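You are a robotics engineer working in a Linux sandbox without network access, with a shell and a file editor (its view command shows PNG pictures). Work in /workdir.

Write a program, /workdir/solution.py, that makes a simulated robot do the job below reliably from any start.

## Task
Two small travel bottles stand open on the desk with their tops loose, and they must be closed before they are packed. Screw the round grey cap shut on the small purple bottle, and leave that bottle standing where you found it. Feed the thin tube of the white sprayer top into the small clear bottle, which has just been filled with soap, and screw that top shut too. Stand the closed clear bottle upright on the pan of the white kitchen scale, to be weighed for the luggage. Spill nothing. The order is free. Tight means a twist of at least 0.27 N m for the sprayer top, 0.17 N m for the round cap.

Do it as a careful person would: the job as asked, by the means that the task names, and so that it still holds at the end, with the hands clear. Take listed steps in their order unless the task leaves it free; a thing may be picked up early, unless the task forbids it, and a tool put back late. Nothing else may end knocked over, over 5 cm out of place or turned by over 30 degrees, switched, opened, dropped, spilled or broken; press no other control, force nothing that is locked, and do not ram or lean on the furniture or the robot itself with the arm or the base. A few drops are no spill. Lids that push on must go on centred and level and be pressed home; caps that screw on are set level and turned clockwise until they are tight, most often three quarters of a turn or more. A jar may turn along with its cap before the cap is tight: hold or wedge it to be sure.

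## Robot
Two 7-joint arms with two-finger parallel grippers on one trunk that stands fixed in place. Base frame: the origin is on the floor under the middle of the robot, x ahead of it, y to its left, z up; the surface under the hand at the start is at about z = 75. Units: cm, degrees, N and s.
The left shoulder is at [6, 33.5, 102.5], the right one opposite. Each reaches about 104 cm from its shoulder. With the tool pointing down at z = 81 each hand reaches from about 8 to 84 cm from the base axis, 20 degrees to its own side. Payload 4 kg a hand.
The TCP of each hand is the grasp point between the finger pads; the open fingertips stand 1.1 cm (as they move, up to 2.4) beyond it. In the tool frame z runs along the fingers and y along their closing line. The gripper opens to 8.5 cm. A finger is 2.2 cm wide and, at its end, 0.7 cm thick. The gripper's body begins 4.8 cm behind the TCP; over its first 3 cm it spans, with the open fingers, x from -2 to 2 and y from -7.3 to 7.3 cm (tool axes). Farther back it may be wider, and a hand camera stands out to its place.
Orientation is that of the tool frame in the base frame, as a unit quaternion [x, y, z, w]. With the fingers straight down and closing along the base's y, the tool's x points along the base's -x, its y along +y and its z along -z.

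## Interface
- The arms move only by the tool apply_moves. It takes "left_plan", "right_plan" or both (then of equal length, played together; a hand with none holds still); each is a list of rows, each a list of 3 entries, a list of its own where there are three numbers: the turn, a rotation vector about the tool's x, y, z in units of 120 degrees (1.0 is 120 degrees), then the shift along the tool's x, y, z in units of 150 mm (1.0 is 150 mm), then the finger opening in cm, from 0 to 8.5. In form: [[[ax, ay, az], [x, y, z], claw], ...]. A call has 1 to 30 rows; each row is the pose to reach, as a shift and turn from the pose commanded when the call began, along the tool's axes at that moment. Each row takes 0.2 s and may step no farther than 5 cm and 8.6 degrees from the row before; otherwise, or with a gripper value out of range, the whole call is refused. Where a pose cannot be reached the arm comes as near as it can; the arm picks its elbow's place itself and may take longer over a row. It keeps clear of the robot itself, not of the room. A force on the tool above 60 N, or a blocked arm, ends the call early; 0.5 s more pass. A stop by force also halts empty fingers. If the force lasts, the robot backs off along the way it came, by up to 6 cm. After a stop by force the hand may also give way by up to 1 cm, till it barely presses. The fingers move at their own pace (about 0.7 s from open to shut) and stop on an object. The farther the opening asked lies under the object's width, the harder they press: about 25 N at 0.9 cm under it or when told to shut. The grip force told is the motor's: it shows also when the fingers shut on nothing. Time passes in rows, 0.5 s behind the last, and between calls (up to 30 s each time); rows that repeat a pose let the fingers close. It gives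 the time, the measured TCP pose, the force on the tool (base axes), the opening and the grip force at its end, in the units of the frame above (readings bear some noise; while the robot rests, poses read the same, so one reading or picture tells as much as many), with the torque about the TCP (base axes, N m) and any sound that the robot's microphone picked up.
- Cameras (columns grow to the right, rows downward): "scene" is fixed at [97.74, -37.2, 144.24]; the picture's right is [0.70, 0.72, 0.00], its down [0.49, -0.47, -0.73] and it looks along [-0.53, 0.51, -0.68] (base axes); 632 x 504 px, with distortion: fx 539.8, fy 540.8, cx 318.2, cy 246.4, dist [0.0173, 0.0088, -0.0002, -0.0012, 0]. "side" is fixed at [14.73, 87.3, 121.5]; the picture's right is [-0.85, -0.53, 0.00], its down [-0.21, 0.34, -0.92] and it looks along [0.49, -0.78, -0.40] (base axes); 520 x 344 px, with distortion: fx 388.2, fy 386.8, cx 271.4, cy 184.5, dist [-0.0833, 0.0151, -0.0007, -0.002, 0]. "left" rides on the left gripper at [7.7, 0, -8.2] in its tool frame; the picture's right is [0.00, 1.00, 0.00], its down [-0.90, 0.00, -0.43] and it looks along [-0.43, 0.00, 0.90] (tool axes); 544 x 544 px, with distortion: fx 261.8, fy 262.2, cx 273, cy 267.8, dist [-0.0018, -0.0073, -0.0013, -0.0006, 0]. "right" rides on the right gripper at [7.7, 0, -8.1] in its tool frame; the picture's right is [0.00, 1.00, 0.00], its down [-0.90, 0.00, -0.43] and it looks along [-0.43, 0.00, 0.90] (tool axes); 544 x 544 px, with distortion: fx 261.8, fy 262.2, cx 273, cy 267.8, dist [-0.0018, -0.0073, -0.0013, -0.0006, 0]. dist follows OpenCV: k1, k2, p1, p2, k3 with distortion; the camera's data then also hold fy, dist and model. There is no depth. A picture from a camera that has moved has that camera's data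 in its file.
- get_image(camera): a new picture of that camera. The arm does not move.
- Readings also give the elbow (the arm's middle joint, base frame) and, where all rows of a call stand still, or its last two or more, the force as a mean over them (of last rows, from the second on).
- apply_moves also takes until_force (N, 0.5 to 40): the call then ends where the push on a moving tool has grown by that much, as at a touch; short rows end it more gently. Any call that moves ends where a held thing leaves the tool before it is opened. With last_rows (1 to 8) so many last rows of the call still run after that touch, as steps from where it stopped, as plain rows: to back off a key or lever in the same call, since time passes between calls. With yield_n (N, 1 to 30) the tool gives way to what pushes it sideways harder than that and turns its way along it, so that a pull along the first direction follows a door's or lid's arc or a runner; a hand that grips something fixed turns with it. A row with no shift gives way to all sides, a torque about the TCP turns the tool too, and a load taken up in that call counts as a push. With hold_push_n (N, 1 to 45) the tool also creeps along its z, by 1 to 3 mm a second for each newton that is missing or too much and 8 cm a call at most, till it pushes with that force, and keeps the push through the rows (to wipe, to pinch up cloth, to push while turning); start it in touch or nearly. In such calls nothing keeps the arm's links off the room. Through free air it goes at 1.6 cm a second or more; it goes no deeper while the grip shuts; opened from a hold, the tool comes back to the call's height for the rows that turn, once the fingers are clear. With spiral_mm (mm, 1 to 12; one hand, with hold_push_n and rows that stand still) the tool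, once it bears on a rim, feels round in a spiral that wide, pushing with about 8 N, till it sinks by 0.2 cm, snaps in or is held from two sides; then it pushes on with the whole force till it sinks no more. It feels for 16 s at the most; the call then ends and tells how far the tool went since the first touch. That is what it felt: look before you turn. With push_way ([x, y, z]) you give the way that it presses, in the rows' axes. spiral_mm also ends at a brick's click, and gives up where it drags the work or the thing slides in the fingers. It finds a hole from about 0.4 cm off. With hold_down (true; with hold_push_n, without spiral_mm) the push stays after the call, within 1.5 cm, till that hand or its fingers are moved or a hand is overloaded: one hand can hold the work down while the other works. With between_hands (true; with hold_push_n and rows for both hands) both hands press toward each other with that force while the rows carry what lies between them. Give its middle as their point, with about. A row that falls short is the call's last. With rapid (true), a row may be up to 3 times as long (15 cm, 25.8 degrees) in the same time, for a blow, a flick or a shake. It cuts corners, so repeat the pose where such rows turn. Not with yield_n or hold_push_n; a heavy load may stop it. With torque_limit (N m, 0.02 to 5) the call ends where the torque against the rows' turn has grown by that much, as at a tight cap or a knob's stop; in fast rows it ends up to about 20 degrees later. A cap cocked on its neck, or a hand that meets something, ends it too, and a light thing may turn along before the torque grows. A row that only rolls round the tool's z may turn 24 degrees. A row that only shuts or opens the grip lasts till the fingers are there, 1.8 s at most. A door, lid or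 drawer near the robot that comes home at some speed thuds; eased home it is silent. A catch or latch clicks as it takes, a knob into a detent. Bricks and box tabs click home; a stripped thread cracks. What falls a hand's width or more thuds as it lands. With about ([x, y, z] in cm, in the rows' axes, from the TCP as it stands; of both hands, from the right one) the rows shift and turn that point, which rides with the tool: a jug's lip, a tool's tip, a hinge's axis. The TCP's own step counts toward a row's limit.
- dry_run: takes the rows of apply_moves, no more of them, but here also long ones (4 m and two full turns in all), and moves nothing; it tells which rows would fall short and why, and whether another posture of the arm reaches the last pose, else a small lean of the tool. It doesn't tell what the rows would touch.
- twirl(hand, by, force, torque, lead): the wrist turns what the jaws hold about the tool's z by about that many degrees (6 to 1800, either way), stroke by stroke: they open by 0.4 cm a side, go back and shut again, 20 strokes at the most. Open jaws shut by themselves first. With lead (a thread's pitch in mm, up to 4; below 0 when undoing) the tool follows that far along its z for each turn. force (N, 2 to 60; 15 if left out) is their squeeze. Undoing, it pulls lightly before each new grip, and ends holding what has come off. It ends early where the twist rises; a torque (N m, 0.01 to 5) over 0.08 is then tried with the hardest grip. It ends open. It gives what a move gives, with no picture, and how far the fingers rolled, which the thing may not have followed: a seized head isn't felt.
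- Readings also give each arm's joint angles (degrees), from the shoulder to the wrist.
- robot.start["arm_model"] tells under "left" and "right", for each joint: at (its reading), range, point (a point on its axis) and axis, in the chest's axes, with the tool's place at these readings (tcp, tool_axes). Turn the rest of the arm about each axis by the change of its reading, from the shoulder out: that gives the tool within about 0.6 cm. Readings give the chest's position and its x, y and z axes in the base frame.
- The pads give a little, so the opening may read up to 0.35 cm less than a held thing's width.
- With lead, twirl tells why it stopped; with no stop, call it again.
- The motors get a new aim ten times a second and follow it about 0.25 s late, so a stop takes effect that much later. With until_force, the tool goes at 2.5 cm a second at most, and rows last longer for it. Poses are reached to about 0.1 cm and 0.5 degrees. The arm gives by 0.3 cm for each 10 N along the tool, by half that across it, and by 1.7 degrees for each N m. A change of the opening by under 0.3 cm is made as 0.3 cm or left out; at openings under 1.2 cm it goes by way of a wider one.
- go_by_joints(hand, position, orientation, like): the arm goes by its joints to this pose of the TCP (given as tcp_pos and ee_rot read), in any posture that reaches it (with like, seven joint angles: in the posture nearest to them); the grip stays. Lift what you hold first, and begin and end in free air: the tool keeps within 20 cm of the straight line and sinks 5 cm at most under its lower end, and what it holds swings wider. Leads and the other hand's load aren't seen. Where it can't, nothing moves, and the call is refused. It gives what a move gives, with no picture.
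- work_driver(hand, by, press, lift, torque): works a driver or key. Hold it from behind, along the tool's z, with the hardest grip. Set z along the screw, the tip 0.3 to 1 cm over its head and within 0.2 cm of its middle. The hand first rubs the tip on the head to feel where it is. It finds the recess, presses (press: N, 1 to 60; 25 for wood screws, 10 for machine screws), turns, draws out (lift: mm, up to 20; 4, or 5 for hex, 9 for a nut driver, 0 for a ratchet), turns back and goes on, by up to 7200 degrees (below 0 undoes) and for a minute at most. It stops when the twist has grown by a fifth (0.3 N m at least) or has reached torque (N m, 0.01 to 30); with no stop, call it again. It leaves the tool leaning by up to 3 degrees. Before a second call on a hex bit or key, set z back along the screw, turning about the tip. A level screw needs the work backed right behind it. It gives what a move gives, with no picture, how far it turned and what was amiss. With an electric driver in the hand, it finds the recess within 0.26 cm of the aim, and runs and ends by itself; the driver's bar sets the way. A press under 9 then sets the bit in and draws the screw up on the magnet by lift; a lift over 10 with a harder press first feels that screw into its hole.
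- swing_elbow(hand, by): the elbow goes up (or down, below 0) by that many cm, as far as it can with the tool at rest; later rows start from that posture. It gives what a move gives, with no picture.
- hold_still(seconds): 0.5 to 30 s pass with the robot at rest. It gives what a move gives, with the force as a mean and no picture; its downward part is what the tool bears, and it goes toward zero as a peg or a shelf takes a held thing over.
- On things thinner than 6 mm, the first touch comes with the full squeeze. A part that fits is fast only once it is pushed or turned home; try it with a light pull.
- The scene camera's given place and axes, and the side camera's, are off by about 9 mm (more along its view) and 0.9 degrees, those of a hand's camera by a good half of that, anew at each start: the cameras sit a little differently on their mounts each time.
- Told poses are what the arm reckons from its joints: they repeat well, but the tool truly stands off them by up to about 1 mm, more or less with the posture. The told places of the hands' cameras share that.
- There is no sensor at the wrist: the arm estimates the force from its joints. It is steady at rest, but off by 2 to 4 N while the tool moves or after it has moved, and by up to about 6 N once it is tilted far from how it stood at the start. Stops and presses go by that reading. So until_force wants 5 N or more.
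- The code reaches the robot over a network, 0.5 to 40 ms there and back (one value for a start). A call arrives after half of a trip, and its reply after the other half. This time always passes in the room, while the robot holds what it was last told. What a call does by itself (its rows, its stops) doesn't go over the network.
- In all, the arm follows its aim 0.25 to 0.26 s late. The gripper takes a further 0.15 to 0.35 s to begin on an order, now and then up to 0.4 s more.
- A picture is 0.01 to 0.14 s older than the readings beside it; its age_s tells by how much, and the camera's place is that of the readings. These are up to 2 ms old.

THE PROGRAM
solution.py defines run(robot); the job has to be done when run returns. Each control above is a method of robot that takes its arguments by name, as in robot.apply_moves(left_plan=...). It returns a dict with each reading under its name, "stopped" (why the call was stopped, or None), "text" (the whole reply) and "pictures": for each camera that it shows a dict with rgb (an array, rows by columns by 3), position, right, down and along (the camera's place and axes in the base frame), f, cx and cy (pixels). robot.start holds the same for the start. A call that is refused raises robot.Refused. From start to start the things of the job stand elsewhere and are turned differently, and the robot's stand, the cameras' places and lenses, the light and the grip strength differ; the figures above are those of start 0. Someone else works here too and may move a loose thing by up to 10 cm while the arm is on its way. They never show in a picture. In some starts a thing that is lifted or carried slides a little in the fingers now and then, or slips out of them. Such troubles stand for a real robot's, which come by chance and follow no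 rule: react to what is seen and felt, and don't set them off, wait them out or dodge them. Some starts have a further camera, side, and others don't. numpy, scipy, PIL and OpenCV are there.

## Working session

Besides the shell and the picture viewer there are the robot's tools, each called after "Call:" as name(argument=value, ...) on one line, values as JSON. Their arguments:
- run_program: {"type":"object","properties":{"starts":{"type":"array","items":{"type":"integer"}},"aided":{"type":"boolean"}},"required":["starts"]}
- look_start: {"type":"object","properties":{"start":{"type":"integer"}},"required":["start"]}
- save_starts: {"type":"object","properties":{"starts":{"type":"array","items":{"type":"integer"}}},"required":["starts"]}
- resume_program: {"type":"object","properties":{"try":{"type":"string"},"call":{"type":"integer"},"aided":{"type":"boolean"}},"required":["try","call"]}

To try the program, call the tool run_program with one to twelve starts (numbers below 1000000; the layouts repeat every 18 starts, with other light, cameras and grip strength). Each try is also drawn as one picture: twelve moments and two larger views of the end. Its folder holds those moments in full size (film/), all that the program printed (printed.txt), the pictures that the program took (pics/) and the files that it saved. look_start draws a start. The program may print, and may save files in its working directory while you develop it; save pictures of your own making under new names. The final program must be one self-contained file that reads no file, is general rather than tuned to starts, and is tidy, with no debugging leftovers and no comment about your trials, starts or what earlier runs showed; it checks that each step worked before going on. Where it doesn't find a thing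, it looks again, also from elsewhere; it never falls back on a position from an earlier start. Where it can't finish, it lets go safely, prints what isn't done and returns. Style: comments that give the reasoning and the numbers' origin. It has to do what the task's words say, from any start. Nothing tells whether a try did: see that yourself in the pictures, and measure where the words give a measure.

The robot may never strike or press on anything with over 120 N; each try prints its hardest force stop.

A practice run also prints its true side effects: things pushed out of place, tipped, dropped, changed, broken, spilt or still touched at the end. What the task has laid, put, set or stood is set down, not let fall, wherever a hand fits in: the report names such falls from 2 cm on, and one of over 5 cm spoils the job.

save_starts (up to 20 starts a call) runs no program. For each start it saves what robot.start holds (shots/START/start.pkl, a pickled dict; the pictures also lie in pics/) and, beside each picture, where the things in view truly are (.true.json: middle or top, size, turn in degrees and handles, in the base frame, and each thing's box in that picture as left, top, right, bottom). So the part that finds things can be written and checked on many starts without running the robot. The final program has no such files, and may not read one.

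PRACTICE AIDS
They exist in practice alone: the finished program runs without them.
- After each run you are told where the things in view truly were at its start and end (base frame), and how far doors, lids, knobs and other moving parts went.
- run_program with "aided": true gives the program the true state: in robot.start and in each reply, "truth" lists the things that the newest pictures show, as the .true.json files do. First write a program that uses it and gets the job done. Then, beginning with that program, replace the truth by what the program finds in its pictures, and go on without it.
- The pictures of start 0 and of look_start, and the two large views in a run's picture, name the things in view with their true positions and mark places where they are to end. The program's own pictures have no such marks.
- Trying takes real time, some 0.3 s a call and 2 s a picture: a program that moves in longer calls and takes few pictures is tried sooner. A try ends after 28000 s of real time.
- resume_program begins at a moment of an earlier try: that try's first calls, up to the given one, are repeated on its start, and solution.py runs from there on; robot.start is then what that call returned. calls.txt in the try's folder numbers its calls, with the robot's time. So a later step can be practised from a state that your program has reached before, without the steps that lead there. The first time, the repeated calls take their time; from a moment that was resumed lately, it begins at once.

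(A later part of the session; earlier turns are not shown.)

Call:
run_program(starts=[144,145,146,147,148,149])

```text
start 144: the program ran to its end; ended at 492 s after 216 calls; force stops 0; side effects: none; picture: runs/039_start144/film.png
truly, at the start (base frame, cm): cooling lotion bottle middle [61.6, 26.1, 78.7], turned -15.0 degrees; travel spray bottle middle [71.3, -15.9, 78.9], turned -140.0 degrees; kitchen scale pan top [59.8, 47.2, 76.8], turned -90.0 degrees; round cap middle [52.0, -7.0, 76.5], turned -90.0 degrees; kitchen scale tare button middle [49.4, 41.7, 76.9], slid to -0.0 (shut 0.0, open 0.2); kitchen scale middle [58.0, 47.2, 75.9], turned -90.0 degrees; clear sprayer hood middle [66.5, -2.1, 76.1], turned -24.0 degrees; sprayer button middle [66.5, -2.2, 76.1], slid to -0.0 (shut 0.0, open 0.4); sprayer top middle [69.1, 1.7, 76.6], turned -24.0 degrees; crumpled tissue middle [82.2, 31.9, 75.7], its own corners [[75.5, 33.2, 76.0], [80.8, 25.4, 75.8], [88.8, 29.9, 75.6], [85.3, 38.6, 75.5]], 74% lying open; right desk drawer middle [59.0, -0.3, 64.9], slid to 0.0 (shut 0.0, open 35.0)
truly, at the end (base frame, cm): cooling lotion bottle middle [61.3, 26.0, 78.7], turned -28.0 degrees; travel spray bottle middle [59.8, 47.5, 80.7], turned -93.0 degrees; kitchen scale pan top [59.8, 47.2, 76.8], turned -90.0 degrees; clear sprayer hood middle [59.8, 47.5, 86.1], turned -44.0 degrees; sprayer button middle [59.8, 47.5, 86.3], slid to -0.0 (shut 0.0, open 0.4); sprayer top middle [59.8, 47.5, 81.6], turned -44.0 degrees; kitchen scale tare button middle [49.4, 41.7, 76.9], slid to -0.0 (shut 0.0, open 0.2); kitchen scale middle [58.0, 47.2, 75.9], turned -90.0 degrees; round cap middle [61.3, 26.0, 82.9], turned 27.0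 degrees; tissue middle [80.8, 52.9, 75.4], its own corners [[76.0, 62.9, 75.0], [72.9, 44.3, 75.4], [78.8, 51.2, 76.1], [89.7, 60.4, 75.1]], 85% lying open; pocket tissue pack middle [76.8, 70.2, 76.1], turned 10.0 degrees; crumpled tissue middle [82.2, 31.9, 75.7], its own corners [[75.5, 33.2, 76.0], [80.8, 25.4, 75.8], [88.8, 29.9, 75.6], [85.3, 38.6, 75.5]], 74% lying open; hair tie middle [88.5, 41.5, 75.2]
truly, parts that move: kitchen scale tare button slides from 0 (shut) to 2 (open) mm: -0 at the start, -0 to -0 on the way, -0 at the end; sprayer button slides from 0 (shut) to 4 (open) mm: -0 at the start, -0 to -0 on the way, -0 at the end; right desk drawer slides from 0 (shut) to 350 (open) mm: 0 at the start, 0 to 0 on the way, 0 at the end; hand soap pump slides from 0 (shut) to 13 (open) mm: -0 at the start, -0 to -0 on the way, -0 at the end; laptop lid turns from 0 (shut) to 135 (open) degrees: -0 at the start, -0 to -0 on the way, -0 at the end
Trouble in closing the purple bottle: the purple bottle is not where it was

start 145: the program ran to its end; ended at 418 s after 173 calls; force stops 0; side effects: none; picture: runs/039_start145/film.png
truly, at the start (base frame, cm): cooling lotion bottle middle [68.8, 9.7, 78.7], turned 44.0 degrees; travel spray bottle middle [86.1, -8.6, 78.9], turned -11.0 degrees; kitchen scale pan top [64.8, 36.8, 76.8], turned -90.0 degrees; round cap middle [57.0, -7.0, 76.5], turned -90.0 degrees; kitchen scale tare button middle [54.4, 31.3, 76.9], slid to -0.0 (shut 0.0, open 0.2); kitchen scale middle [63.0, 36.8, 75.9], turned -90.0 degrees
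truly, at the end (base frame, cm): cooling lotion bottle middle [68.6, 9.9, 78.7], turned 38.0 degrees; travel spray bottle middle [64.8, 36.7, 80.7], turned -36.0 degrees; kitchen scale pan top [64.8, 36.8, 76.8], turned -90.0 degrees; clear sprayer hood middle [64.8, 36.7, 86.1], turned -82.0 degrees; sprayer button middle [64.8, 36.7, 86.3], slid to -0.0 (shut 0.0, open 0.4); sprayer top middle [64.8, 36.7, 81.6], turned -82.0 degrees; kitchen scale tare button middle [54.4, 31.3, 76.9], slid to -0.0 (shut 0.0, open 0.2); kitchen scale middle [63.0, 36.8, 75.9], turned -90.0 degrees; round cap middle [68.6, 9.9, 82.9], turned 5.0 degrees; crumpled tissue middle [87.2, 31.9, 75.7], its own corners [[80.5, 33.2, 76.0], [85.8, 25.4, 75.8], [93.8, 29.9, 75.6], [90.3, 38.6, 75.5]], 74% lying open; tissue middle [85.8, 52.9, 75.4], its own corners [[81.0, 62.9, 75.0], [77.9, 44.3, 75.4], [83.8, 51.2, 76.1], [94.7, 60.4, 75.1]], 85% lying open; hair tie crimp middle [93.3, 43.0, 75.2], turned 135.0 degrees; hair tie middle [93.5, 41.5, 75.2]
truly, parts that move: kitchen scale tare button slides from 0 (shut) to 2 (open) mm: -0 at the start, -0 to -0 on the way, -0 at the end; sprayer button slides from 0 (shut) to 4 (open) mm: -0 at the start, -0 to -0 on the way, -0 at the end; right desk drawer slides from 0 (shut) to 350 (open) mm: 0 at the start, 0 to 0 on the way, 0 at the end; hand soap pump slides from 0 (shut) to 13 (open) mm: -0 at the start, -0 to -0 on the way, -0 at the end; left desk drawer slides from 0 (shut) to 350 (open) mm: 0 at the start, 0 to 0 on the way, 0 at the end; laptop lid turns from 0 (shut) to 135 (open) degrees: -0 at the start, -0 to -0 on the way, -0 at the end; lamp neck turns from -25 (shut) to 20 (open) degrees: 0 at the start, 0 to 0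 on the way, 0 at the end

start 146: the program ran to its end; ended at 508 s after 242 calls; force stops 0; side effects: none; picture: runs/039_start146/film.png
truly, at the start (base frame, cm): cooling lotion bottle middle [43.4, 3.9, 78.7], turned -97.0 degrees; travel spray bottle middle [76.7, -12.1, 78.9], turned -172.0 degrees; kitchen scale pan top [59.8, 15.9, 76.8], turned -90.0 degrees; kitchen scale tare button middle [49.4, 10.4, 76.9], slid to -0.0 (shut 0.0, open 0.2); kitchen scale middle [58.0, 15.9, 75.9], turned -90.0 degrees; round cap middle [52.0, -7.0, 76.5], turned -90.0 degrees; sprayer top middle [69.1, 1.7, 76.6], turned -24.0 degrees; sprayer button middle [66.5, -2.2, 76.1], slid to -0.0 (shut 0.0, open 0.4); clear sprayer hood middle [66.5, -2.1, 76.1], turned -24.0 degrees
truly, at the end (base frame, cm): cooling lotion bottle middle [43.5, 3.9, 78.7], turned -96.0 degrees; travel spray bottle middle [59.8, 15.6, 80.7], turned -115.0 degrees; kitchen scale pan top [59.8, 15.9, 76.8], turned -90.0 degrees; clear sprayer hood middle [59.8, 15.6, 86.2], turned -25.0 degrees; sprayer button middle [59.8, 15.6, 86.3], slid to -0.0 (shut 0.0, open 0.4); sprayer top middle [59.8, 15.6, 81.6], turned -25.0 degrees; round cap middle [43.5, 3.9, 82.9], turned -120.0 degrees; kitchen scale tare button middle [49.4, 10.4, 76.9], slid to -0.0 (shut 0.0, open 0.2); kitchen scale middle [58.0, 15.9, 75.9], turned -90.0 degrees; right desk drawer middle [59.0, -0.3, 64.9], slid to 0.0 (shut 0.0, open 35.0); crumpled tissue middle [82.2, 31.9, 75.7], its own corners [[75.5, 33.2, 76.0], [80.8, 25.4, 75.8], [88.8, 29.9, 75.6], [85.3, 38.6, 75.5]], 74% lying open
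truly, parts that move: kitchen scale tare button slides from 0 (shut) to 2 (open) mm: -0 at the start, -0 to -0 on the way, -0 at the end; sprayer button slides from 0 (shut) to 4 (open) mm: -0 at the start, -0 to -0 on the way, -0 at the end; right desk drawer slides from 0 (shut) to 350 (open) mm: 0 at the start, 0 to 0 on the way, 0 at the end; hand soap pump slides from 0 (shut) to 13 (open) mm: -0 at the start, -0 to -0 on the way, -0 at the end; left desk drawer slides from 0 (shut) to 350 (open) mm: 0 at the start, 0 to 0 on the way, 0 at the end; laptop lid turns from 0 (shut) to 135 (open) degrees: -0 at the start, -0 to -0 on the way, -0 at the end
Trouble in closing the clear bottle: the right hand was stopped: stopped in row 5 (right hand): the held thing left the tool; the commanded pose is now the measured one

start 147: the program ran to its end; ended at 413 s after 185 calls; force stops 0; side effects: none; picture: runs/039_start147/film.png
truly, at the start (base frame, cm): cooling lotion bottle middle [44.5, -7.9, 78.7], turned -68.0 degrees; travel spray bottle middle [81.2, 1.4, 78.9], turned 166.0 degrees; kitchen scale pan top [59.8, 5.3, 76.8], turned -90.0 degrees; kitchen scale tare button middle [49.4, -0.2, 76.9], slid to -0.0 (shut 0.0, open 0.2); round cap middle [52.0, -17.0, 76.5], turned -90.0 degrees; kitchen scale middle [58.0, 5.3, 75.9], turned -90.0 degrees; clear sprayer hood middle [66.5, -12.1, 76.1], turned -24.0 degrees; sprayer button middle [66.5, -12.2, 76.1], slid to -0.0 (shut 0.0, open 0.4); sprayer top middle [69.1, -8.3, 76.6], turned -24.0 degrees
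truly, at the end (base frame, cm): cooling lotion bottle middle [44.5, -8.0, 78.7], turned -70.0 degrees; travel spray bottle middle [59.7, 4.7, 80.7], turned 133.0 degrees; kitchen scale pan top [59.8, 5.3, 76.8], turned -90.0 degrees; round cap middle [44.5, -8.0, 82.9], turned -49.0 degrees; kitchen scale tare button middle [49.4, -0.2, 76.9], slid to -0.0 (shut 0.0, open 0.2); clear sprayer hood middle [59.7, 4.7, 86.1], turned 130.0 degrees; sprayer button middle [59.7, 4.7, 86.3], slid to -0.0 (shut 0.0, open 0.4); sprayer top middle [59.7, 4.7, 81.6], turned 130.0 degrees; kitchen scale middle [58.0, 5.3, 75.9], turned -90.0 degrees; right desk drawer middle [59.0, -10.3, 64.9], slid to 0.0 (shut 0.0, open 35.0); crumpled tissue middle [82.2, 21.9, 75.7], its own corners [[75.5, 23.2, 76.0], [80.8, 15.4, 75.8], [88.8, 19.9, 75.6], [85.3, 28.6, 75.5]], 74% lying open
truly, parts that move: kitchen scale tare button slides from 0 (shut) to 2 (open) mm: -0 at the start, -0 to -0 on the way, -0 at the end; sprayer button slides from 0 (shut) to 4 (open) mm: -0 at the start, -0 to -0 on the way, -0 at the end; right desk drawer slides from 0 (shut) to 350 (open) mm: 0 at the start, 0 to 0 on the way, 0 at the end; left desk drawer slides from 0 (shut) to 350 (open) mm: 0 at the start, 0 to 0 on the way, 0 at the end; laptop lid turns from 0 (shut) to 135 (open) degrees: -0 at the start, -0 to -0 on the way, -0 at the end; hand soap pump slides from 0 (shut) to 13 (open) mm: -0 at the start, -0 to -0 on the way, -0 at the end; lamp neck turns from -25 (shut) to 20 (open) degrees: 0 at the start, 0 to 0 on the way, 0 at the end

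start 148: the program ran to its end; ended at 1417 s after 853 calls; force stops 0; side effects: none; picture: runs/039_start148/film.png
truly, at the start (base frame, cm): cooling lotion bottle middle [36.9, -27.7, 78.7], turned 77.0 degrees; travel spray bottle middle [70.2, -5.6, 78.9], turned 4.0 degrees; kitchen scale pan top [54.8, 1.5, 76.8], turned -90.0 degrees; kitchen scale tare button middle [44.4, -4.0, 76.9], slid to -0.0 (shut 0.0, open 0.2); kitchen scale middle [53.0, 1.5, 75.9], turned -90.0 degrees; round cap middle [47.0, -17.0, 76.5], turned -90.0 degrees; sprayer top middle [64.1, -8.3, 76.6], turned -24.0 degrees; sprayer button middle [61.5, -12.2, 76.1], slid to -0.0 (shut 0.0, open 0.4); clear sprayer hood middle [61.5, -12.1, 76.1], turned -24.0 degrees; right desk drawer middle [54.0, -10.3, 64.9], slid to 0.0 (shut 0.0, open 35.0)
truly, at the end (base frame, cm): cooling lotion bottle middle [36.2, -27.6, 78.7], turned 77.0 degrees; travel spray bottle middle [54.8, 1.2, 80.7], turned 7.0 degrees; kitchen scale pan top [54.8, 1.5, 76.8], turned -90.0 degrees; kitchen scale tare button middle [44.4, -4.0, 76.9], slid to -0.0 (shut 0.0, open 0.2); clear sprayer hood middle [54.8, 1.2, 86.1], turned -33.0 degrees; sprayer button middle [54.8, 1.2, 86.3], slid to -0.0 (shut 0.0, open 0.4); sprayer top middle [54.8, 1.2, 81.6], turned -33.0 degrees; kitchen scale middle [53.0, 1.5, 75.9], turned -90.0 degrees; round cap middle [53.4, -21.5, 76.5], turned 141.0 degrees
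truly, parts that move: kitchen scale tare button slides from 0 (shut) to 2 (open) mm: -0 at the start, -0 to -0 on the way, -0 at the end; sprayer button slides from 0 (shut) to 4 (open) mm: -0 at the start, -0 to -0 on the way, -0 at the end; right desk drawer slides from 0 (shut) to 350 (open) mm: 0 at the start, 0 to 0 on the way, 0 at the end; hand soap pump slides from 0 (shut) to 13 (open) mm: -0 at the start, -0 to -0 on the way, -0 at the end; laptop lid turns from 0 (shut) to 135 (open) degrees: -0 at the start, -0 to -0 on the way, -0 at the end
Trouble in closing the purple bottle: the right hand was stopped: stopped in row 5 (right hand): the held thing left the tool; the commanded pose is now the measured one
Trouble in closing the purple bottle: the round cap does not go on
Trouble in closing the purple bottle: the round cap does not go on
Trouble in closing the purple bottle: the round cap does not go on
Trouble in closing the purple bottle: the round cap does not go on
Trouble in closing the purple bottle: the round cap does not go on
Not done: closing the purple bottle (the round cap does not go on)

start 149: the program ran to its end; ended at 1097 s after 602 calls; force stops 0; side effects: none; picture: runs/039_start149/film.png
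truly, at the start (base frame, cm): cooling lotion bottle middle [44.5, -17.6, 78.7], turned 137.0 degrees; travel spray bottle middle [77.5, -29.3, 78.9], turned 139.0 degrees; kitchen scale pan top [59.8, 5.1, 76.8], turned -90.0 degrees; kitchen scale tare button middle [49.4, -0.4, 76.9], slid to -0.0 (shut 0.0, open 0.2); kitchen scale middle [58.0, 5.1, 75.9], turned -90.0 degrees; round cap middle [52.0, -17.0, 76.5], turned -90.0 degrees; clear sprayer hood middle [66.5, -12.1, 76.1], turned -24.0 degrees; sprayer button middle [66.5, -12.2, 76.1], slid to -0.0 (shut 0.0, open 0.4); sprayer top middle [69.1, -8.3, 76.6], turned -24.0 degrees; right desk drawer middle [59.0, -10.3, 64.9], slid to 0.0 (shut 0.0, open 35.0)
truly, at the end (base frame, cm): cooling lotion bottle middle [44.6, -17.6, 78.7], turned 134.0 degrees; travel spray bottle middle [64.0, -32.0, 78.9], turned 137.0 degrees; kitchen scale pan top [59.8, 5.1, 76.8], turned -90.0 degrees; round cap middle [44.6, -17.6, 82.9], turned -176.0 degrees; kitchen scale tare button middle [49.4, -0.4, 76.9], slid to -0.0 (shut 0.0, open 0.2); sprayer top middle [65.9, -11.7, 80.8], turned -52.0 degrees; kitchen scale middle [58.0, 5.1, 75.9], turned -90.0 degrees; sprayer button middle [65.9, -11.7, 76.0], slid to -0.0 (shut 0.0, open 0.4); clear sprayer hood middle [65.9, -11.7, 76.2], turned -52.0 degrees
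truly, parts that move: kitchen scale tare button slides from 0 (shut) to 2 (open) mm: -0 at the start, -0 to -0 on the way, -0 at the end; sprayer button slides from 0 (shut) to 4 (open) mm: -0 at the start, -0 to -0 on the way, -0 at the end; right desk drawer slides from 0 (shut) to 350 (open) mm: 0 at the start, 0 to 0 on the way, 0 at the end; left desk drawer slides from 0 (shut) to 350 (open) mm: 0 at the start, 0 to 0 on the way, 0 at the end; laptop lid turns from 0 (shut) to 135 (open) degrees: -0 at the start, -0 to -0 on the way, -0 at the end; hand soap pump slides from 0 (shut) to 13 (open) mm: -0 at the start, -0 to -0 on the way, -0 at the end
Trouble in closing the clear bottle: the right arm was stopped: stopped (right hand): the held thing left the tool; the commanded pose is now the measured one
Trouble in closing the clear bottle: the sprayer top is not on its bottle
Trouble in closing the clear bottle: the sprayer top is nowhere to be seen
Trouble in closing the clear bottle: the sprayer top is nowhere to be seen
Trouble in standing the clear bottle on the scale: it is not closed
Trouble in standing the clear bottle on the scale: it is not closed
Not done: closing the clear bottle (the sprayer top is nowhere to be seen)
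Not done: standing the clear bottle on the scale (it is not closed)
```

View /workdir/runs/039_start148/film.png

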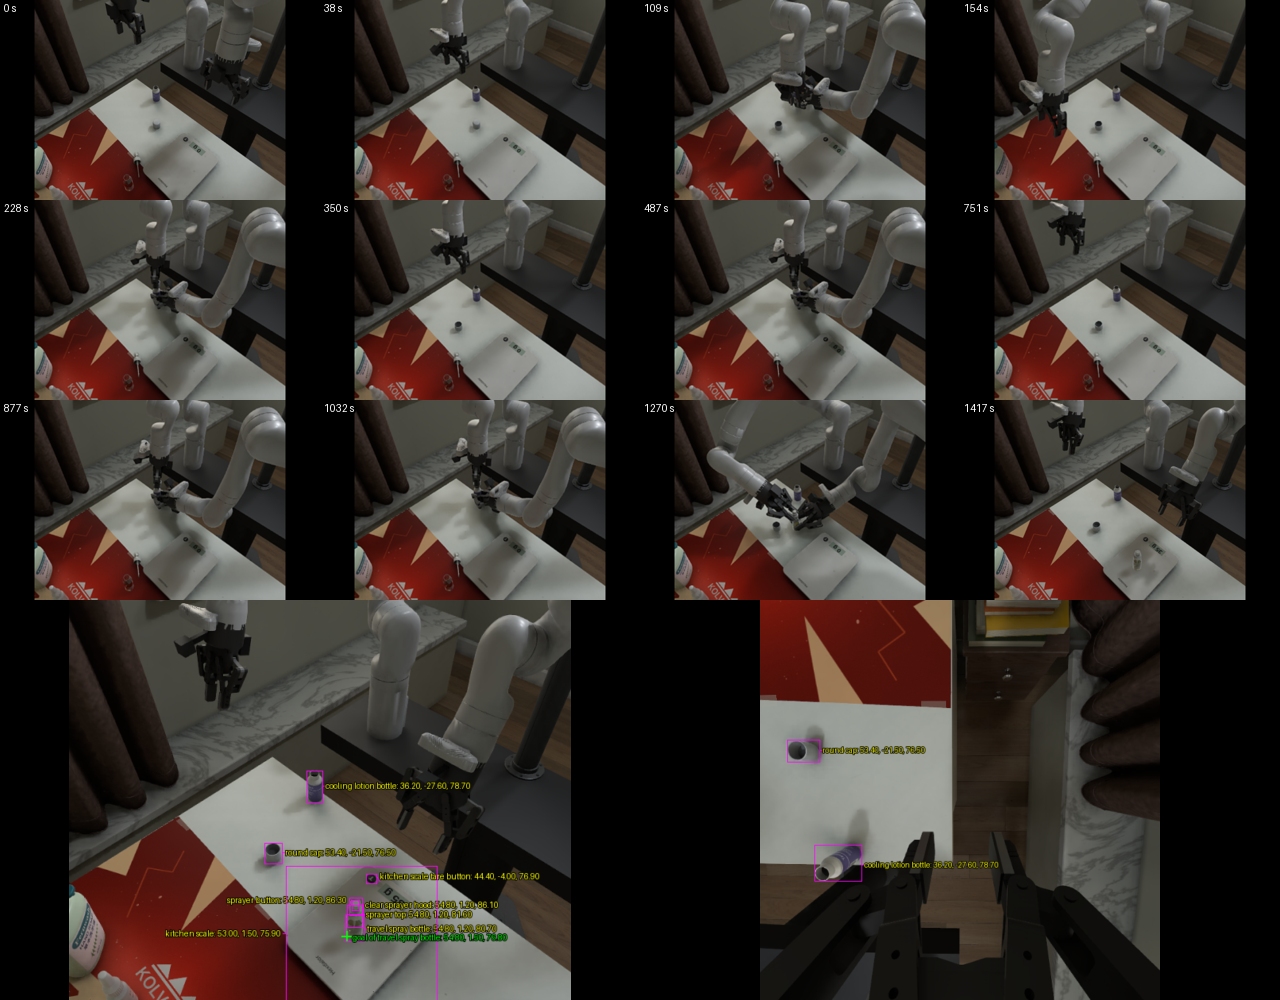

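View /workdir/runs/039_start149/film.png

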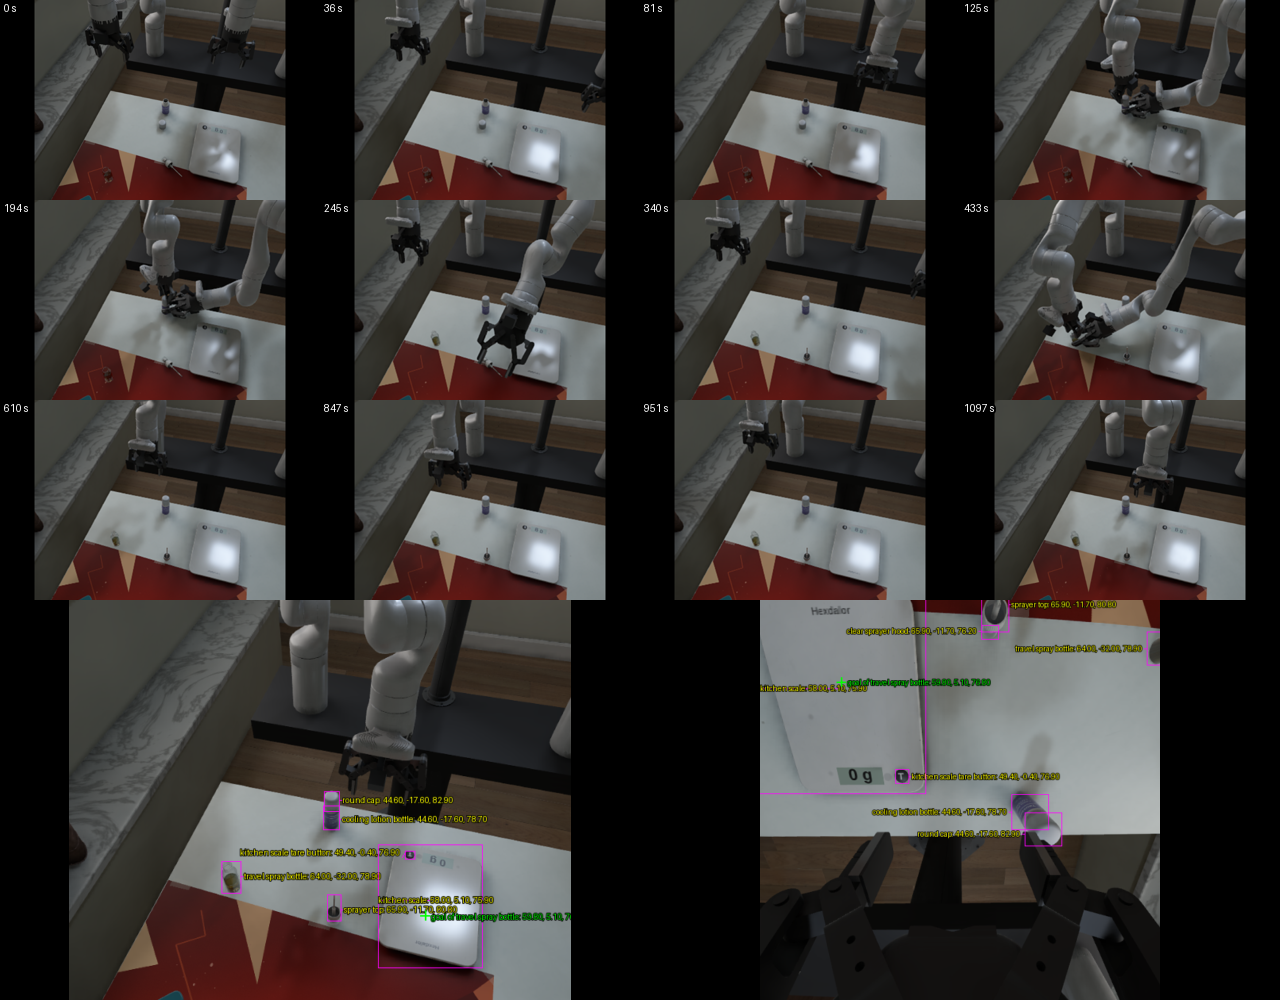

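```bash
cd /workdir; wc -l src/*; cat src/p0_head.py src/p1_arm.py
```

```text
    83 src/dev_tail.py
    97 src/p0_head.py
   365 src/p1_arm.py
   177 src/p2_things.py
   245 src/p3_see.py
   213 src/p3a_core.py
   303 src/p4_plan.py
   482 src/p5_job.py
    33 src/stub_eyes.py
  1998 total
"""Close two travel bottles and stand the clear one on the kitchen scale.

One hand holds a bottle from the side while it stands on the desk; the other sets the top on and
screws it down from above. Things are found by laying their outlines over the hand cameras'
pictures, and are looked at again before each grasp. Lengths are in cm, angles in degrees.
"""
from collections import namedtuple

import cv2
import numpy as np
from scipy.spatial.transform import Rotation

DESK = 75.0             # height of the desk, from the robot's description
UP = np.array([0.0, 0.0, 1.0])
WIDE = 8.5              # the gripper's full opening
SAFE_HEIGHT = 13.0      # over the desk: the tallest thing of the job, a closed bottle, is 11.3 high

Pose = namedtuple("Pose", "p R")    # a place and the axes (columns) there, in the base frame


class Setback(Exception):
    """A step did not work out; the stage may be begun again from a fresh look."""


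class Refusal(Setback):
    """A move could not be begun; nothing has been touched."""


class Unfinished(Exception):
    """The stage cannot be done."""


def unit(v):
    v = np.asarray(v, float)
    return v / np.linalg.norm(v, axis=-1, keepdims=True)


def heading(azimuth):
    a = np.radians(azimuth)
    return np.array([np.cos(a), np.sin(a), 0.0])


def azimuth_of(v):
    return float(np.degrees(np.arctan2(v[1], v[0])))


def wrap(angle):
    return (angle + 180.0) % 360.0 - 180.0


def turn(vector):
    """The matrix of a rotation vector given in degrees."""
    return Rotation.from_rotvec(vector, degrees=True).as_matrix()


def turn_between(R0, R1):
    """The rotation vector (degrees, in the axes R0) that takes R0 to R1."""
    return Rotation.from_matrix(np.swapaxes(R0, -1, -2) @ R1).as_rotvec(degrees=True)


def aim(azimuth, pitch):
    """Tool axes with the fingers along azimuth, pitch below level, closing level.

    The camera is on top; with a pitch over 90 the hand has tipped over and it is underneath.
    """
    h, p = heading(azimuth), np.radians(pitch)
    z = np.cos(p) * h - np.sin(p) * UP
    x = np.sin(p) * h + np.cos(p) * UP
    return np.column_stack([x, np.cross(z, x), z])


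def shifted(pose, by):
    return Pose(pose.p + by, pose.R)


def carried(by, local):
    """The pose of something that has the pose local in the frame by."""
    return Pose(by.p + local.p @ by.R.T, by.R @ local.R)


def seen_from(frame, pose):
    """The other way round: a pose in that frame."""
    return Pose((pose.p - frame.p) @ frame.R, frame.R.T @ pose.R)


def between(a, b, step, angle):
    """Poses from a (left out) straight to b, at most step and angle apart."""
    w = turn_between(a.R, b.R)
    n = int(max(np.linalg.norm(b.p - a.p) / step, np.linalg.norm(w) / angle)) + 1
    parts = np.arange(1, n + 1)[:, None] / n
    return [Pose(p, R) for p, R in zip(a.p + parts * (b.p - a.p), a.R @ turn(parts * w))]


def stacked(poses):
    return Pose(np.array([s.p for s in poses]), np.array([s.R for s in poses]))


# ------------------------------------------------------------------------------------------------
# The arm: its joints, the room it takes up, and its moves
# ------------------------------------------------------------------------------------------------

class Chain:
    """Kinematics of one arm, from the start's arm_model. All methods take many postures at once."""

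    LEVER = 30.0            # cm that one radian of turn counts for: about the length of the hand
    SWIVELS = (0, 20, 40)   # of the elbow, from straight up outward

    def __init__(self, start, side):
        model = start["arm_model"][side]
        chest, origin = np.array(start["chest axes"]).T, np.array(start["chest position"])
        self.at, self.range = np.array(model["at"]), np.array(model["range"])
        self.points = np.array(model["point"]) @ chest.T + origin
        self.axes = unit(np.array(model["axis"]) @ chest.T)
        self.cross = np.array([np.cross(np.eye(3), a) for a in self.axes])
        self.tcp = chest @ model["tcp"] + origin
        self.tool = Rotation.from_matrix(chest @ np.array(model["tool_axes"]).T).as_matrix()
        self.shoulder = self.points[1]
        self.lengths = np.linalg.norm(np.diff([*self.points[1::2], self.tcp], axis=0), axis=1)
        # With all joints at 0 the arm stands straight up, and they turn about z and y by turns.
        # The two arms are mirror images, so their z joints count opposite ways.
        s = np.sign(self.axes[0, 2])
        self.sense = np.array([s, 1, -s, 1, -s, 1, -s])
        joints = Rotation.identity()
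        for axis, angle in zip("zyzyzyz", self.at * self.sense):
            joints = joints * Rotation.from_euler(axis, angle, degrees=True)
        self.flange = joints.inv() * Rotation.from_matrix(self.tool)

    def forward(self, q):
        """The tool's pose, and a point on each joint's axis with that axis."""
        R, t = np.tile(np.eye(3), (len(q), 1, 1)), np.zeros((len(q), 3))
        points, axes = np.empty((len(q), 7, 3)), np.empty((len(q), 7, 3))
        for i, K in enumerate(self.cross):
            points[:, i], axes[:, i] = R @ self.points[i] + t, R @ self.axes[i]
            a = np.radians(q[:, i] - self.at[i])[:, None, None]
            R = R @ (np.eye(3) + np.sin(a) * K + (1 - np.cos(a)) * (K @ K))
            t = points[:, i] - R @ self.points[i]
        return Pose(R @ self.tcp + t, R @ self.tool), points, axes

    def solve(self, goal, q, rounds=4):
        """Damped least squares from q on, much as the robot follows rows. Gives q and the miss."""
        for _ in range(rounds):
            tool, points, axes = self.forward(q)
            twist = Rotation.from_matrix(goal.R @ np.swapaxes(tool.R, 1, 2)).as_rotvec()
            miss = np.hstack([goal.p - tool.p, self.LEVER * twist])
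            Jt = np.concatenate([np.cross(axes, tool.p[:, None] - points), self.LEVER * axes], 2)
            step = Jt @ np.linalg.solve(np.swapaxes(Jt, 1, 2) @ Jt + 2 * np.eye(6), miss[:, :, None])
            step = np.degrees(step[:, :, 0])
            q = q + step / np.maximum(1, np.abs(step).max(1, keepdims=True) / 20)
        return q, np.linalg.norm(miss, axis=1)

    def postures(self, goal):
        """For each goal, the postures with the elbow at each of SWIVELS and the wrist bent either way.

        Shoulder and wrist are ball joints to within about a centimetre, which solve then makes good.
        """
        upper, fore, reach = self.lengths
        line = goal.p - reach * goal.R[:, :, 2] - self.shoulder
        span = np.clip(np.linalg.norm(line, axis=1, keepdims=True), upper - fore + 1, upper + fore - 0.1)
        at_shoulder = np.arccos((upper ** 2 + span ** 2 - fore ** 2) / (2 * upper * span))
        bend = np.degrees(np.arccos((span ** 2 - upper ** 2 - fore ** 2) / (2 * upper * fore)))
        line, found = unit(line), []
        for swivel in self.SWIVELS:
            hinge = Rotation.from_rotvec(-np.sign(self.shoulder[1]) * swivel * line, degrees=True).apply(
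                unit(np.cross(UP, line)))
            along = Rotation.from_rotvec(-at_shoulder * hinge).apply(line)
            arm = Rotation.from_matrix(np.stack([np.cross(hinge, along), hinge, along], 2))
            first = arm.as_euler("ZYZ", degrees=True)
            first = np.where(np.abs(first[:, 2:]) > 100, first * [1, -1, 1] + [180, 0, 180], first)
            wrist = (arm * Rotation.from_euler("y", bend, degrees=True)).inv() * Rotation.from_matrix(goal.R)
            last = (wrist * self.flange.inv()).as_euler("ZYZ", degrees=True)
            found += [np.hstack([first, bend, twin]) for twin in (last, last * [1, -1, 1] + [180, 0, 180])]
        q = wrap(np.stack(found, 1) * self.sense)
        goal = Pose(np.repeat(goal.p, len(found), 0), np.repeat(goal.R, len(found), 0))
        return wrap(self.solve(goal, q.reshape(-1, 7))[0]).reshape(q.shape)

    def trunk_gap(self, joints):
        """How much farther the links keep off the robot's mast, its other shoulder and the beam between
        the shoulders than they must; nearer than that, the robot refuses the move."""
        x, y, z = np.moveaxis(link_points(joints), -1, 0)
        ahead, aside, height = self.shoulder
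        return np.min([np.hypot(x, y) - 14.3, np.hypot(x - ahead, y + aside) - 12, np.hypot(x - ahead, z - height) - 9],
                      axis=(0, -1))

    def strain(self, q):
        """How awkward postures are: 0 when easy, infinite within 6 degrees of a joint's stop."""
        room = np.minimum(q - self.range[:, 0], self.range[:, 1] - q)
        cost = (np.maximum(0, 1 - room / [40, 25, 40, 20, 45, 20, 45]) ** 2).sum(-1) * 4
        cost += 2 * np.maximum(0, 1 - np.abs(q[..., 5]) / 25) ** 2      # a straight wrist is singular,
        cost += 2 * np.maximum(0, 1 - q[..., 1] / 20) ** 2              # an upright upper arm too,
        cost += 3 * np.maximum(0, 1 - (q[..., 3] - 12) / 25) ** 2       # and so is a straight elbow
        return np.where((room.min(-1) < 6) | (q[..., 3] < 15), np.inf, cost)


def fingertip(opening):
    """How far the fingertips stand beyond the TCP: they swing on links 5.7 long, from 1.1 to 2.4."""
    return np.sqrt(5.715 ** 2 - (opening / 2 - 0.6) ** 2) - 3.3


def hand_boxes(opening):
    """The hand as boxes in the tool frame, rows of (x0, y0, z0), (x1, y1, z1); y counts both ways.

    Fingers and palm are as the robot's description has them; the rest was measured in pictures.
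    """
    half, tip = opening / 2, fingertip(opening)
    return np.array([
        [(-1.1, half, tip - 3.8), (1.1, half + 0.8, tip)],                      # pad
        [(-0.8, half, tip - 3.8), (0.8, half + 1.5, tip - 1.2)],                # back of the pad
        [(-2.0, half, -4.8), (2.0, half + 2.8, tip - 3.4)],                     # finger links
        [(-2.0, 0.0, -9.0), (2.0, 6.4 + 0.9 * (opening / WIDE) ** 2, -4.6)],    # palm and knuckles
        [(-3.7, 0.0, -16.5), (3.7, 3.7, -7.8)],                                 # motor housing
        [(-5.6, 0.0, -12.0), (0.0, 2.0, -8.0)],                                 # plug on the underside
        [(0.0, 0.0, -11.5), (10.0, 1.4, -8.0)],                                 # camera on its bracket
        [(0.0, 0.0, -16.5), (7.5, 4.5, -14.3)]])                                # module on the wrist


def box_points(boxes, count):
    """A lattice of count points a side in each box, and their mirror images in y."""
    steps = np.linspace(0, 1, count)
    lattice = np.stack(np.meshgrid(steps, steps, steps), -1).reshape(-1, 3)
    points = (boxes[:, :1] + lattice * (boxes[:, 1:] - boxes[:, :1])).reshape(-1, 3)
    return np.vstack([points, points * [1, -1, 1]])


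def box_gaps(boxes, local):
    """Distance from points in the tool frame to the nearest box."""
    local = np.stack([local[..., 0], np.abs(local[..., 1]), local[..., 2]], -1)[..., None, :]
    out = np.maximum(np.maximum(boxes[:, 0] - local, local - boxes[:, 1]), 0)
    return np.sqrt((out * out).sum(-1).min(-1))


LINK_RADIUS = 4.8       # of the arm's tubes and joints


def link_points(joints):
    """Centres of the balls that stand for the arm from the elbow to the gripper's flange."""
    parts = np.linspace(0, 1, 8)[:, None]
    elbow, wrist, flange = (joints[..., None, i, :] for i in (3, 5, 6))
    return np.concatenate([elbow + parts * (wrist - elbow),
                           wrist + parts[::2] * 0.85 * (flange - wrist)], -2)


class Room:
    """What a hand must keep off: the desk, the scale, points on things, and balls of the other arm."""

    def __init__(self, points, balls=None, scale=None):
        self.points, self.scale = np.asarray(points, np.float32).reshape(-1, 3), scale
        self.balls = np.zeros((0, 3)) if balls is None else balls

    def with_arm(self, chain, q, opening):
        tool, joints, _ = chain.forward(q[None])
        hand = box_points(hand_boxes(opening), 4) @ tool.R[0].T + tool.p[0]
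        return Room(np.vstack([self.points, hand]), np.vstack([self.balls, link_points(joints)[0]]), self.scale)

    def hand_gap(self, tool, boxes):
        """The least clearance of the hand at each of these poses."""
        corners = box_points(boxes, 2) @ np.swapaxes(tool.R, 1, 2) + tool.p[:, None]
        pads = np.arange(corners.shape[1]) % (8 * len(boxes)) < 8       # they may come 0.2 over the desk
        gaps = (corners[..., 2] - floor_under(corners, self.scale, 0.5) + 0.55 * pads).min(1)
        boxes = boxes.astype(np.float32)
        for i, (p, R) in enumerate(zip(*tool)):
            for points, radius in ((self.points, 0.0), (self.balls, LINK_RADIUS)):
                local = ((points - p) @ R).astype(np.float32)
                near = local[(np.abs(local - [2, 0, -7]) < np.array([11, 10, 13]) + radius).all(1)]
                if len(near):
                    gaps[i] = min(gaps[i], box_gaps(boxes, near).min() - radius)
        return gaps

    def link_gap(self, joints):
        """The least clearance of the arm's links in each of these postures."""
        own = link_points(joints)
        gaps = (own[..., 2] - DESK).min(-1)
        gaps = np.minimum(gaps, 76.0 - np.abs(own[..., 1]).max(-1))     # no farther out than needed
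        # The robot refuses to bring its arms within about 3.5 of each other.
        for points, radius in ((self.points[::3], 0.0), (self.balls, LINK_RADIUS + 3.0)):
            if len(points):
                square = (own ** 2).sum(-1)[..., None] + (points ** 2).sum(-1) - 2 * own @ points.T
                gaps = np.minimum(gaps, np.sqrt(np.maximum(square.min((-2, -1)), 0)) - radius)
        return gaps - LINK_RADIUS


MARGIN = 0.7            # least clearance; things are placed to about 0.2 and the arm to 0.1
Plan = namedtuple("Plan", "cost index route first last")    # first, last: postures at the route's ends


class Hand:
    """One arm with its gripper. link.reading is the robot's latest reply."""

    def __init__(self, link, side):
        self.link, self.side = link, side
        self.chain = Chain(link.reading, side)
        self.other = None           # the robot's other hand
        self.asked = WIDE           # the opening last asked for
        self.held = None            # the thing between the fingers,
        self.in_hand = None         # its pose in the tool frame,
        self.taken_by = None        # and the plan by which it was taken
        self.barred = []            # postures that the arm could not get to, or on from
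        self.way_out = []           # poses that lead back up to SAFE_HEIGHT, the nearest last
        # While idle it waits on its own side, out of the other hand's way.
        self.rest = Pose(np.array([44.0, 1.4 * self.chain.shoulder[1], DESK + 22]), aim(0, 70))
        self.rest_posture = min(self.chain.postures(stacked([self.rest]))[0, :2], key=lambda q: abs(q[4]) + abs(q[6]))

    def read(self, name):
        return np.array(self.link.reading[f"{self.side}_{name}"], float)

    @property
    def pose(self):
        return Pose(self.read("tcp_pos"), Rotation.from_quat(self.read("ee_rot")).as_matrix())

    @property
    def joints(self):
        return self.read("joint angles")

    @property
    def opening(self):
        return float(self.read("opening"))

    def rows(self, poses):
        """Poses as rows of apply_moves, whose units are 120 degrees and 15 cm."""
        here = self.pose
        return [[(turn_between(here.R, s.R) / 120).tolist(), ((s.p - here.p) @ here.R / 15).tolist(),
                 self.asked] for s in poses]

    def play(self, rows, **options):
        return self.link.call("apply_moves", **{self.side + "_plan": rows}, **options)["stopped"]

    def grip(self, opening):
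        self.asked = float(opening)
        self.play([[[0, 0, 0], [0, 0, 0], self.asked]])
        return self.opening

    def move(self, *goals, step=3.0, angle=8.0):
        """Go through the goals in straight lines. A row may take 5 cm and 8.6 degrees, a call 30 rows."""
        poses = [self.pose]
        for goal in goals:
            poses += between(poses[-1], goal, step, angle)
        for i in range(1, len(poses), 30):
            stopped = self.play(self.rows(poses[i:i + 30]))
            if stopped:
                raise Setback(f"the {self.side} hand was stopped: {stopped}")
            # A move that begins while the hand presses on something ends up to 1 off.
            if np.linalg.norm(self.pose.p - poses[i:i + 30][-1].p) > 1.4:
                raise Setback(f"the {self.side} hand fell short of its goal")

    def roll(self, angle):
        """Turn about the tool's z. In rows of over 10 degrees the elbow would join in and wander off."""
        angles = np.linspace(0, angle, int(abs(angle) / 10) + 2)[1:]
        stopped = self.play([[[0, 0, a / 120], [0, 0, 0], self.asked] for a in angles])
        if stopped:
            raise Setback(f"the {self.side} hand was stopped: {stopped}")

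    def choose(self, routes, boxes, room, extra=0.0, start=None, margin=MARGIN):
        """Plans for those routes (lists of poses) that the arm can follow, the easiest first.

        extra is each route's own cost. With start the arm must begin from that posture.
        """
        # Once a plan is under way less room will do: close looks shift things, and the elbows stray.
        margin, link_margin = (margin - 0.2, 0.6) if self.held or self.other.held else (margin, 1.5)
        paths, costs, kept = [], [], []
        for i, route in enumerate(routes):
            if room.hand_gap(stacked(route[1:]), boxes).min() < margin:
                continue
            path = route[:1] + [s for a, b in zip(route, route[1:]) for s in between(a, b, 2.5, 12)]
            gap = room.hand_gap(stacked(path), boxes).min()
            if gap >= margin:
                paths.append(path)
                costs.append(np.broadcast_to(extra, len(routes))[i] + max(0.0, 1.8 - gap) * 1.5)
                kept.append(i)
        if not paths:
            return []
        if start is None:
            first = self.chain.postures(stacked([path[0] for path in paths]))
        else:
            first = np.tile(start, (len(paths), 1, 1))
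        kinds = first.shape[1]
        q = first = first.reshape(-1, 7)
        worst = np.zeros(len(q))
        for posture in self.barred:
            worst[np.abs(first - posture)[:, :4].max(1) < 8] = np.inf
        for k in range(max(map(len, paths))):
            goal = stacked([path[min(k, len(path) - 1)] for path in paths for _ in range(kinds)])
            before = q
            q, miss = self.chain.solve(goal, q)
            joints = self.chain.forward(q)[1]
            blocked = ((miss > 0.3) | (np.abs(q - before).max(1) > 40)
                       | (room.link_gap(joints) < link_margin) | (self.chain.trunk_gap(joints) < 0))
            worst = np.maximum(worst, np.where(blocked, np.inf, self.chain.strain(q)))
        total = worst + np.repeat(costs, kinds) + np.abs(first - self.joints).max(1) / 200
        total += 0.25 * (np.arange(len(q)) % kinds // 2)        # an outward elbow only where it helps
        best = total.reshape(-1, kinds).argmin(1) + kinds * np.arange(len(paths))
        plans = [Plan(total[j], i, routes[i], first[j], q[j]) for i, j in zip(kept, best) if total[j] < np.inf]
        return sorted(plans, key=lambda plan: plan.cost)

    def dead_end(self, what):
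        """The setback where the job cannot go on from this grasp; another one will be chosen next time."""
        self.barred.append(self.taken_by.first)
        return Setback(what)

    def is_free(self, corners, boxes, room):
        """Whether the path through these postures stays up high and off the other arm."""
        if (corners[1:] < self.chain.range[:, 0] + 2).any() or (corners[1:] > self.chain.range[:, 1] - 2).any():
            return False
        q = np.vstack([np.linspace(a, b, int(np.abs(b - a).max() / 4) + 2) for a, b in zip(corners, corners[1:])])
        tool, joints, _ = self.chain.forward(q)
        points = box_points(boxes, 2) @ np.swapaxes(tool.R, 1, 2) + tool.p[:, None]
        # Beyond the things of the job stands taller clutter, and behind the hands the robot's trunk.
        height = (points[..., 2] - DESK - np.clip(points[..., 0] - 82, 0, 10)).min(1) - SAFE_HEIGHT + 1.5
        behind = points[..., 0].min(1) - 16
        for gaps in (lambda: height, lambda: behind, lambda: self.chain.trunk_gap(joints),
                     lambda: room.link_gap(joints) - 1.5, lambda: room.hand_gap(tool, boxes) - 2):
            gaps = gaps()
            if gaps.min() < min(0.0, gaps[0] - 0.2, gaps[-1] - 0.2):     # the ends may be tighter
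                return False
        return True

    def travel(self, goal, posture, boxes, room):
        """Go to a pose at SAFE_HEIGHT by the joints, by way of one other posture if need be."""
        spread = np.random.default_rng(0).normal(size=(400, 7)) * [25, 20, 20, 25, 40, 35, 40]
        spread *= np.linspace(0.2, 1.5, len(spread))[:, None]
        detours = [None] + list(spread + [0, -10, 0, 0, 0, 0, 0])      # leaning back lifts the hand
        refusals = 0
        for detour in detours:
            here = self.joints
            corners = [here, posture] if detour is None else [here, (here + posture) / 2 + detour, posture]
            if not self.is_free(corners, boxes, room):
                continue
            try:
                for a, b in zip(corners, corners[1:]):
                    self.hop(a, b, goal if b is posture else None)
                return
            except Refusal:
                refusals += 1
                if refusals > 20:
                    break
        self.barred.append(posture)
        raise Refusal(f"no free way for the {self.side} arm")

    def hop(self, a, b, goal):
        """Follow the joints' straight line in short hops, so that the robot keeps to that line."""
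        count = int(np.abs((b - a) / [45, 45, 45, 45, 70, 45, 100]).max()) + 1
        for k, q in enumerate(np.linspace(a, b, count + 1)[1:], 1):
            tool = self.chain.forward(q[None])[0]
            p, R = goal if goal is not None and k == count else (tool.p[0], tool.R[0])
            reply = self.link.call("go_by_joints", hand=self.side, position=p.tolist(), like=q.tolist(),
                                   orientation=Rotation.from_matrix(R).as_quat().tolist())
            if reply["stopped"]:
                raise Setback(f"the {self.side} arm was stopped: {reply['stopped']}")


class Link:
    """The robot and its latest readings."""

    def __init__(self, robot):
        self.robot, self.reading = robot, robot.start

    def call(self, name, **arguments):
        try:
            self.reading = getattr(self.robot, name)(**arguments)
        except self.robot.Refused as reason:
            raise Refusal(f"{name} was refused: {reason}") from None
        return self.reading
```

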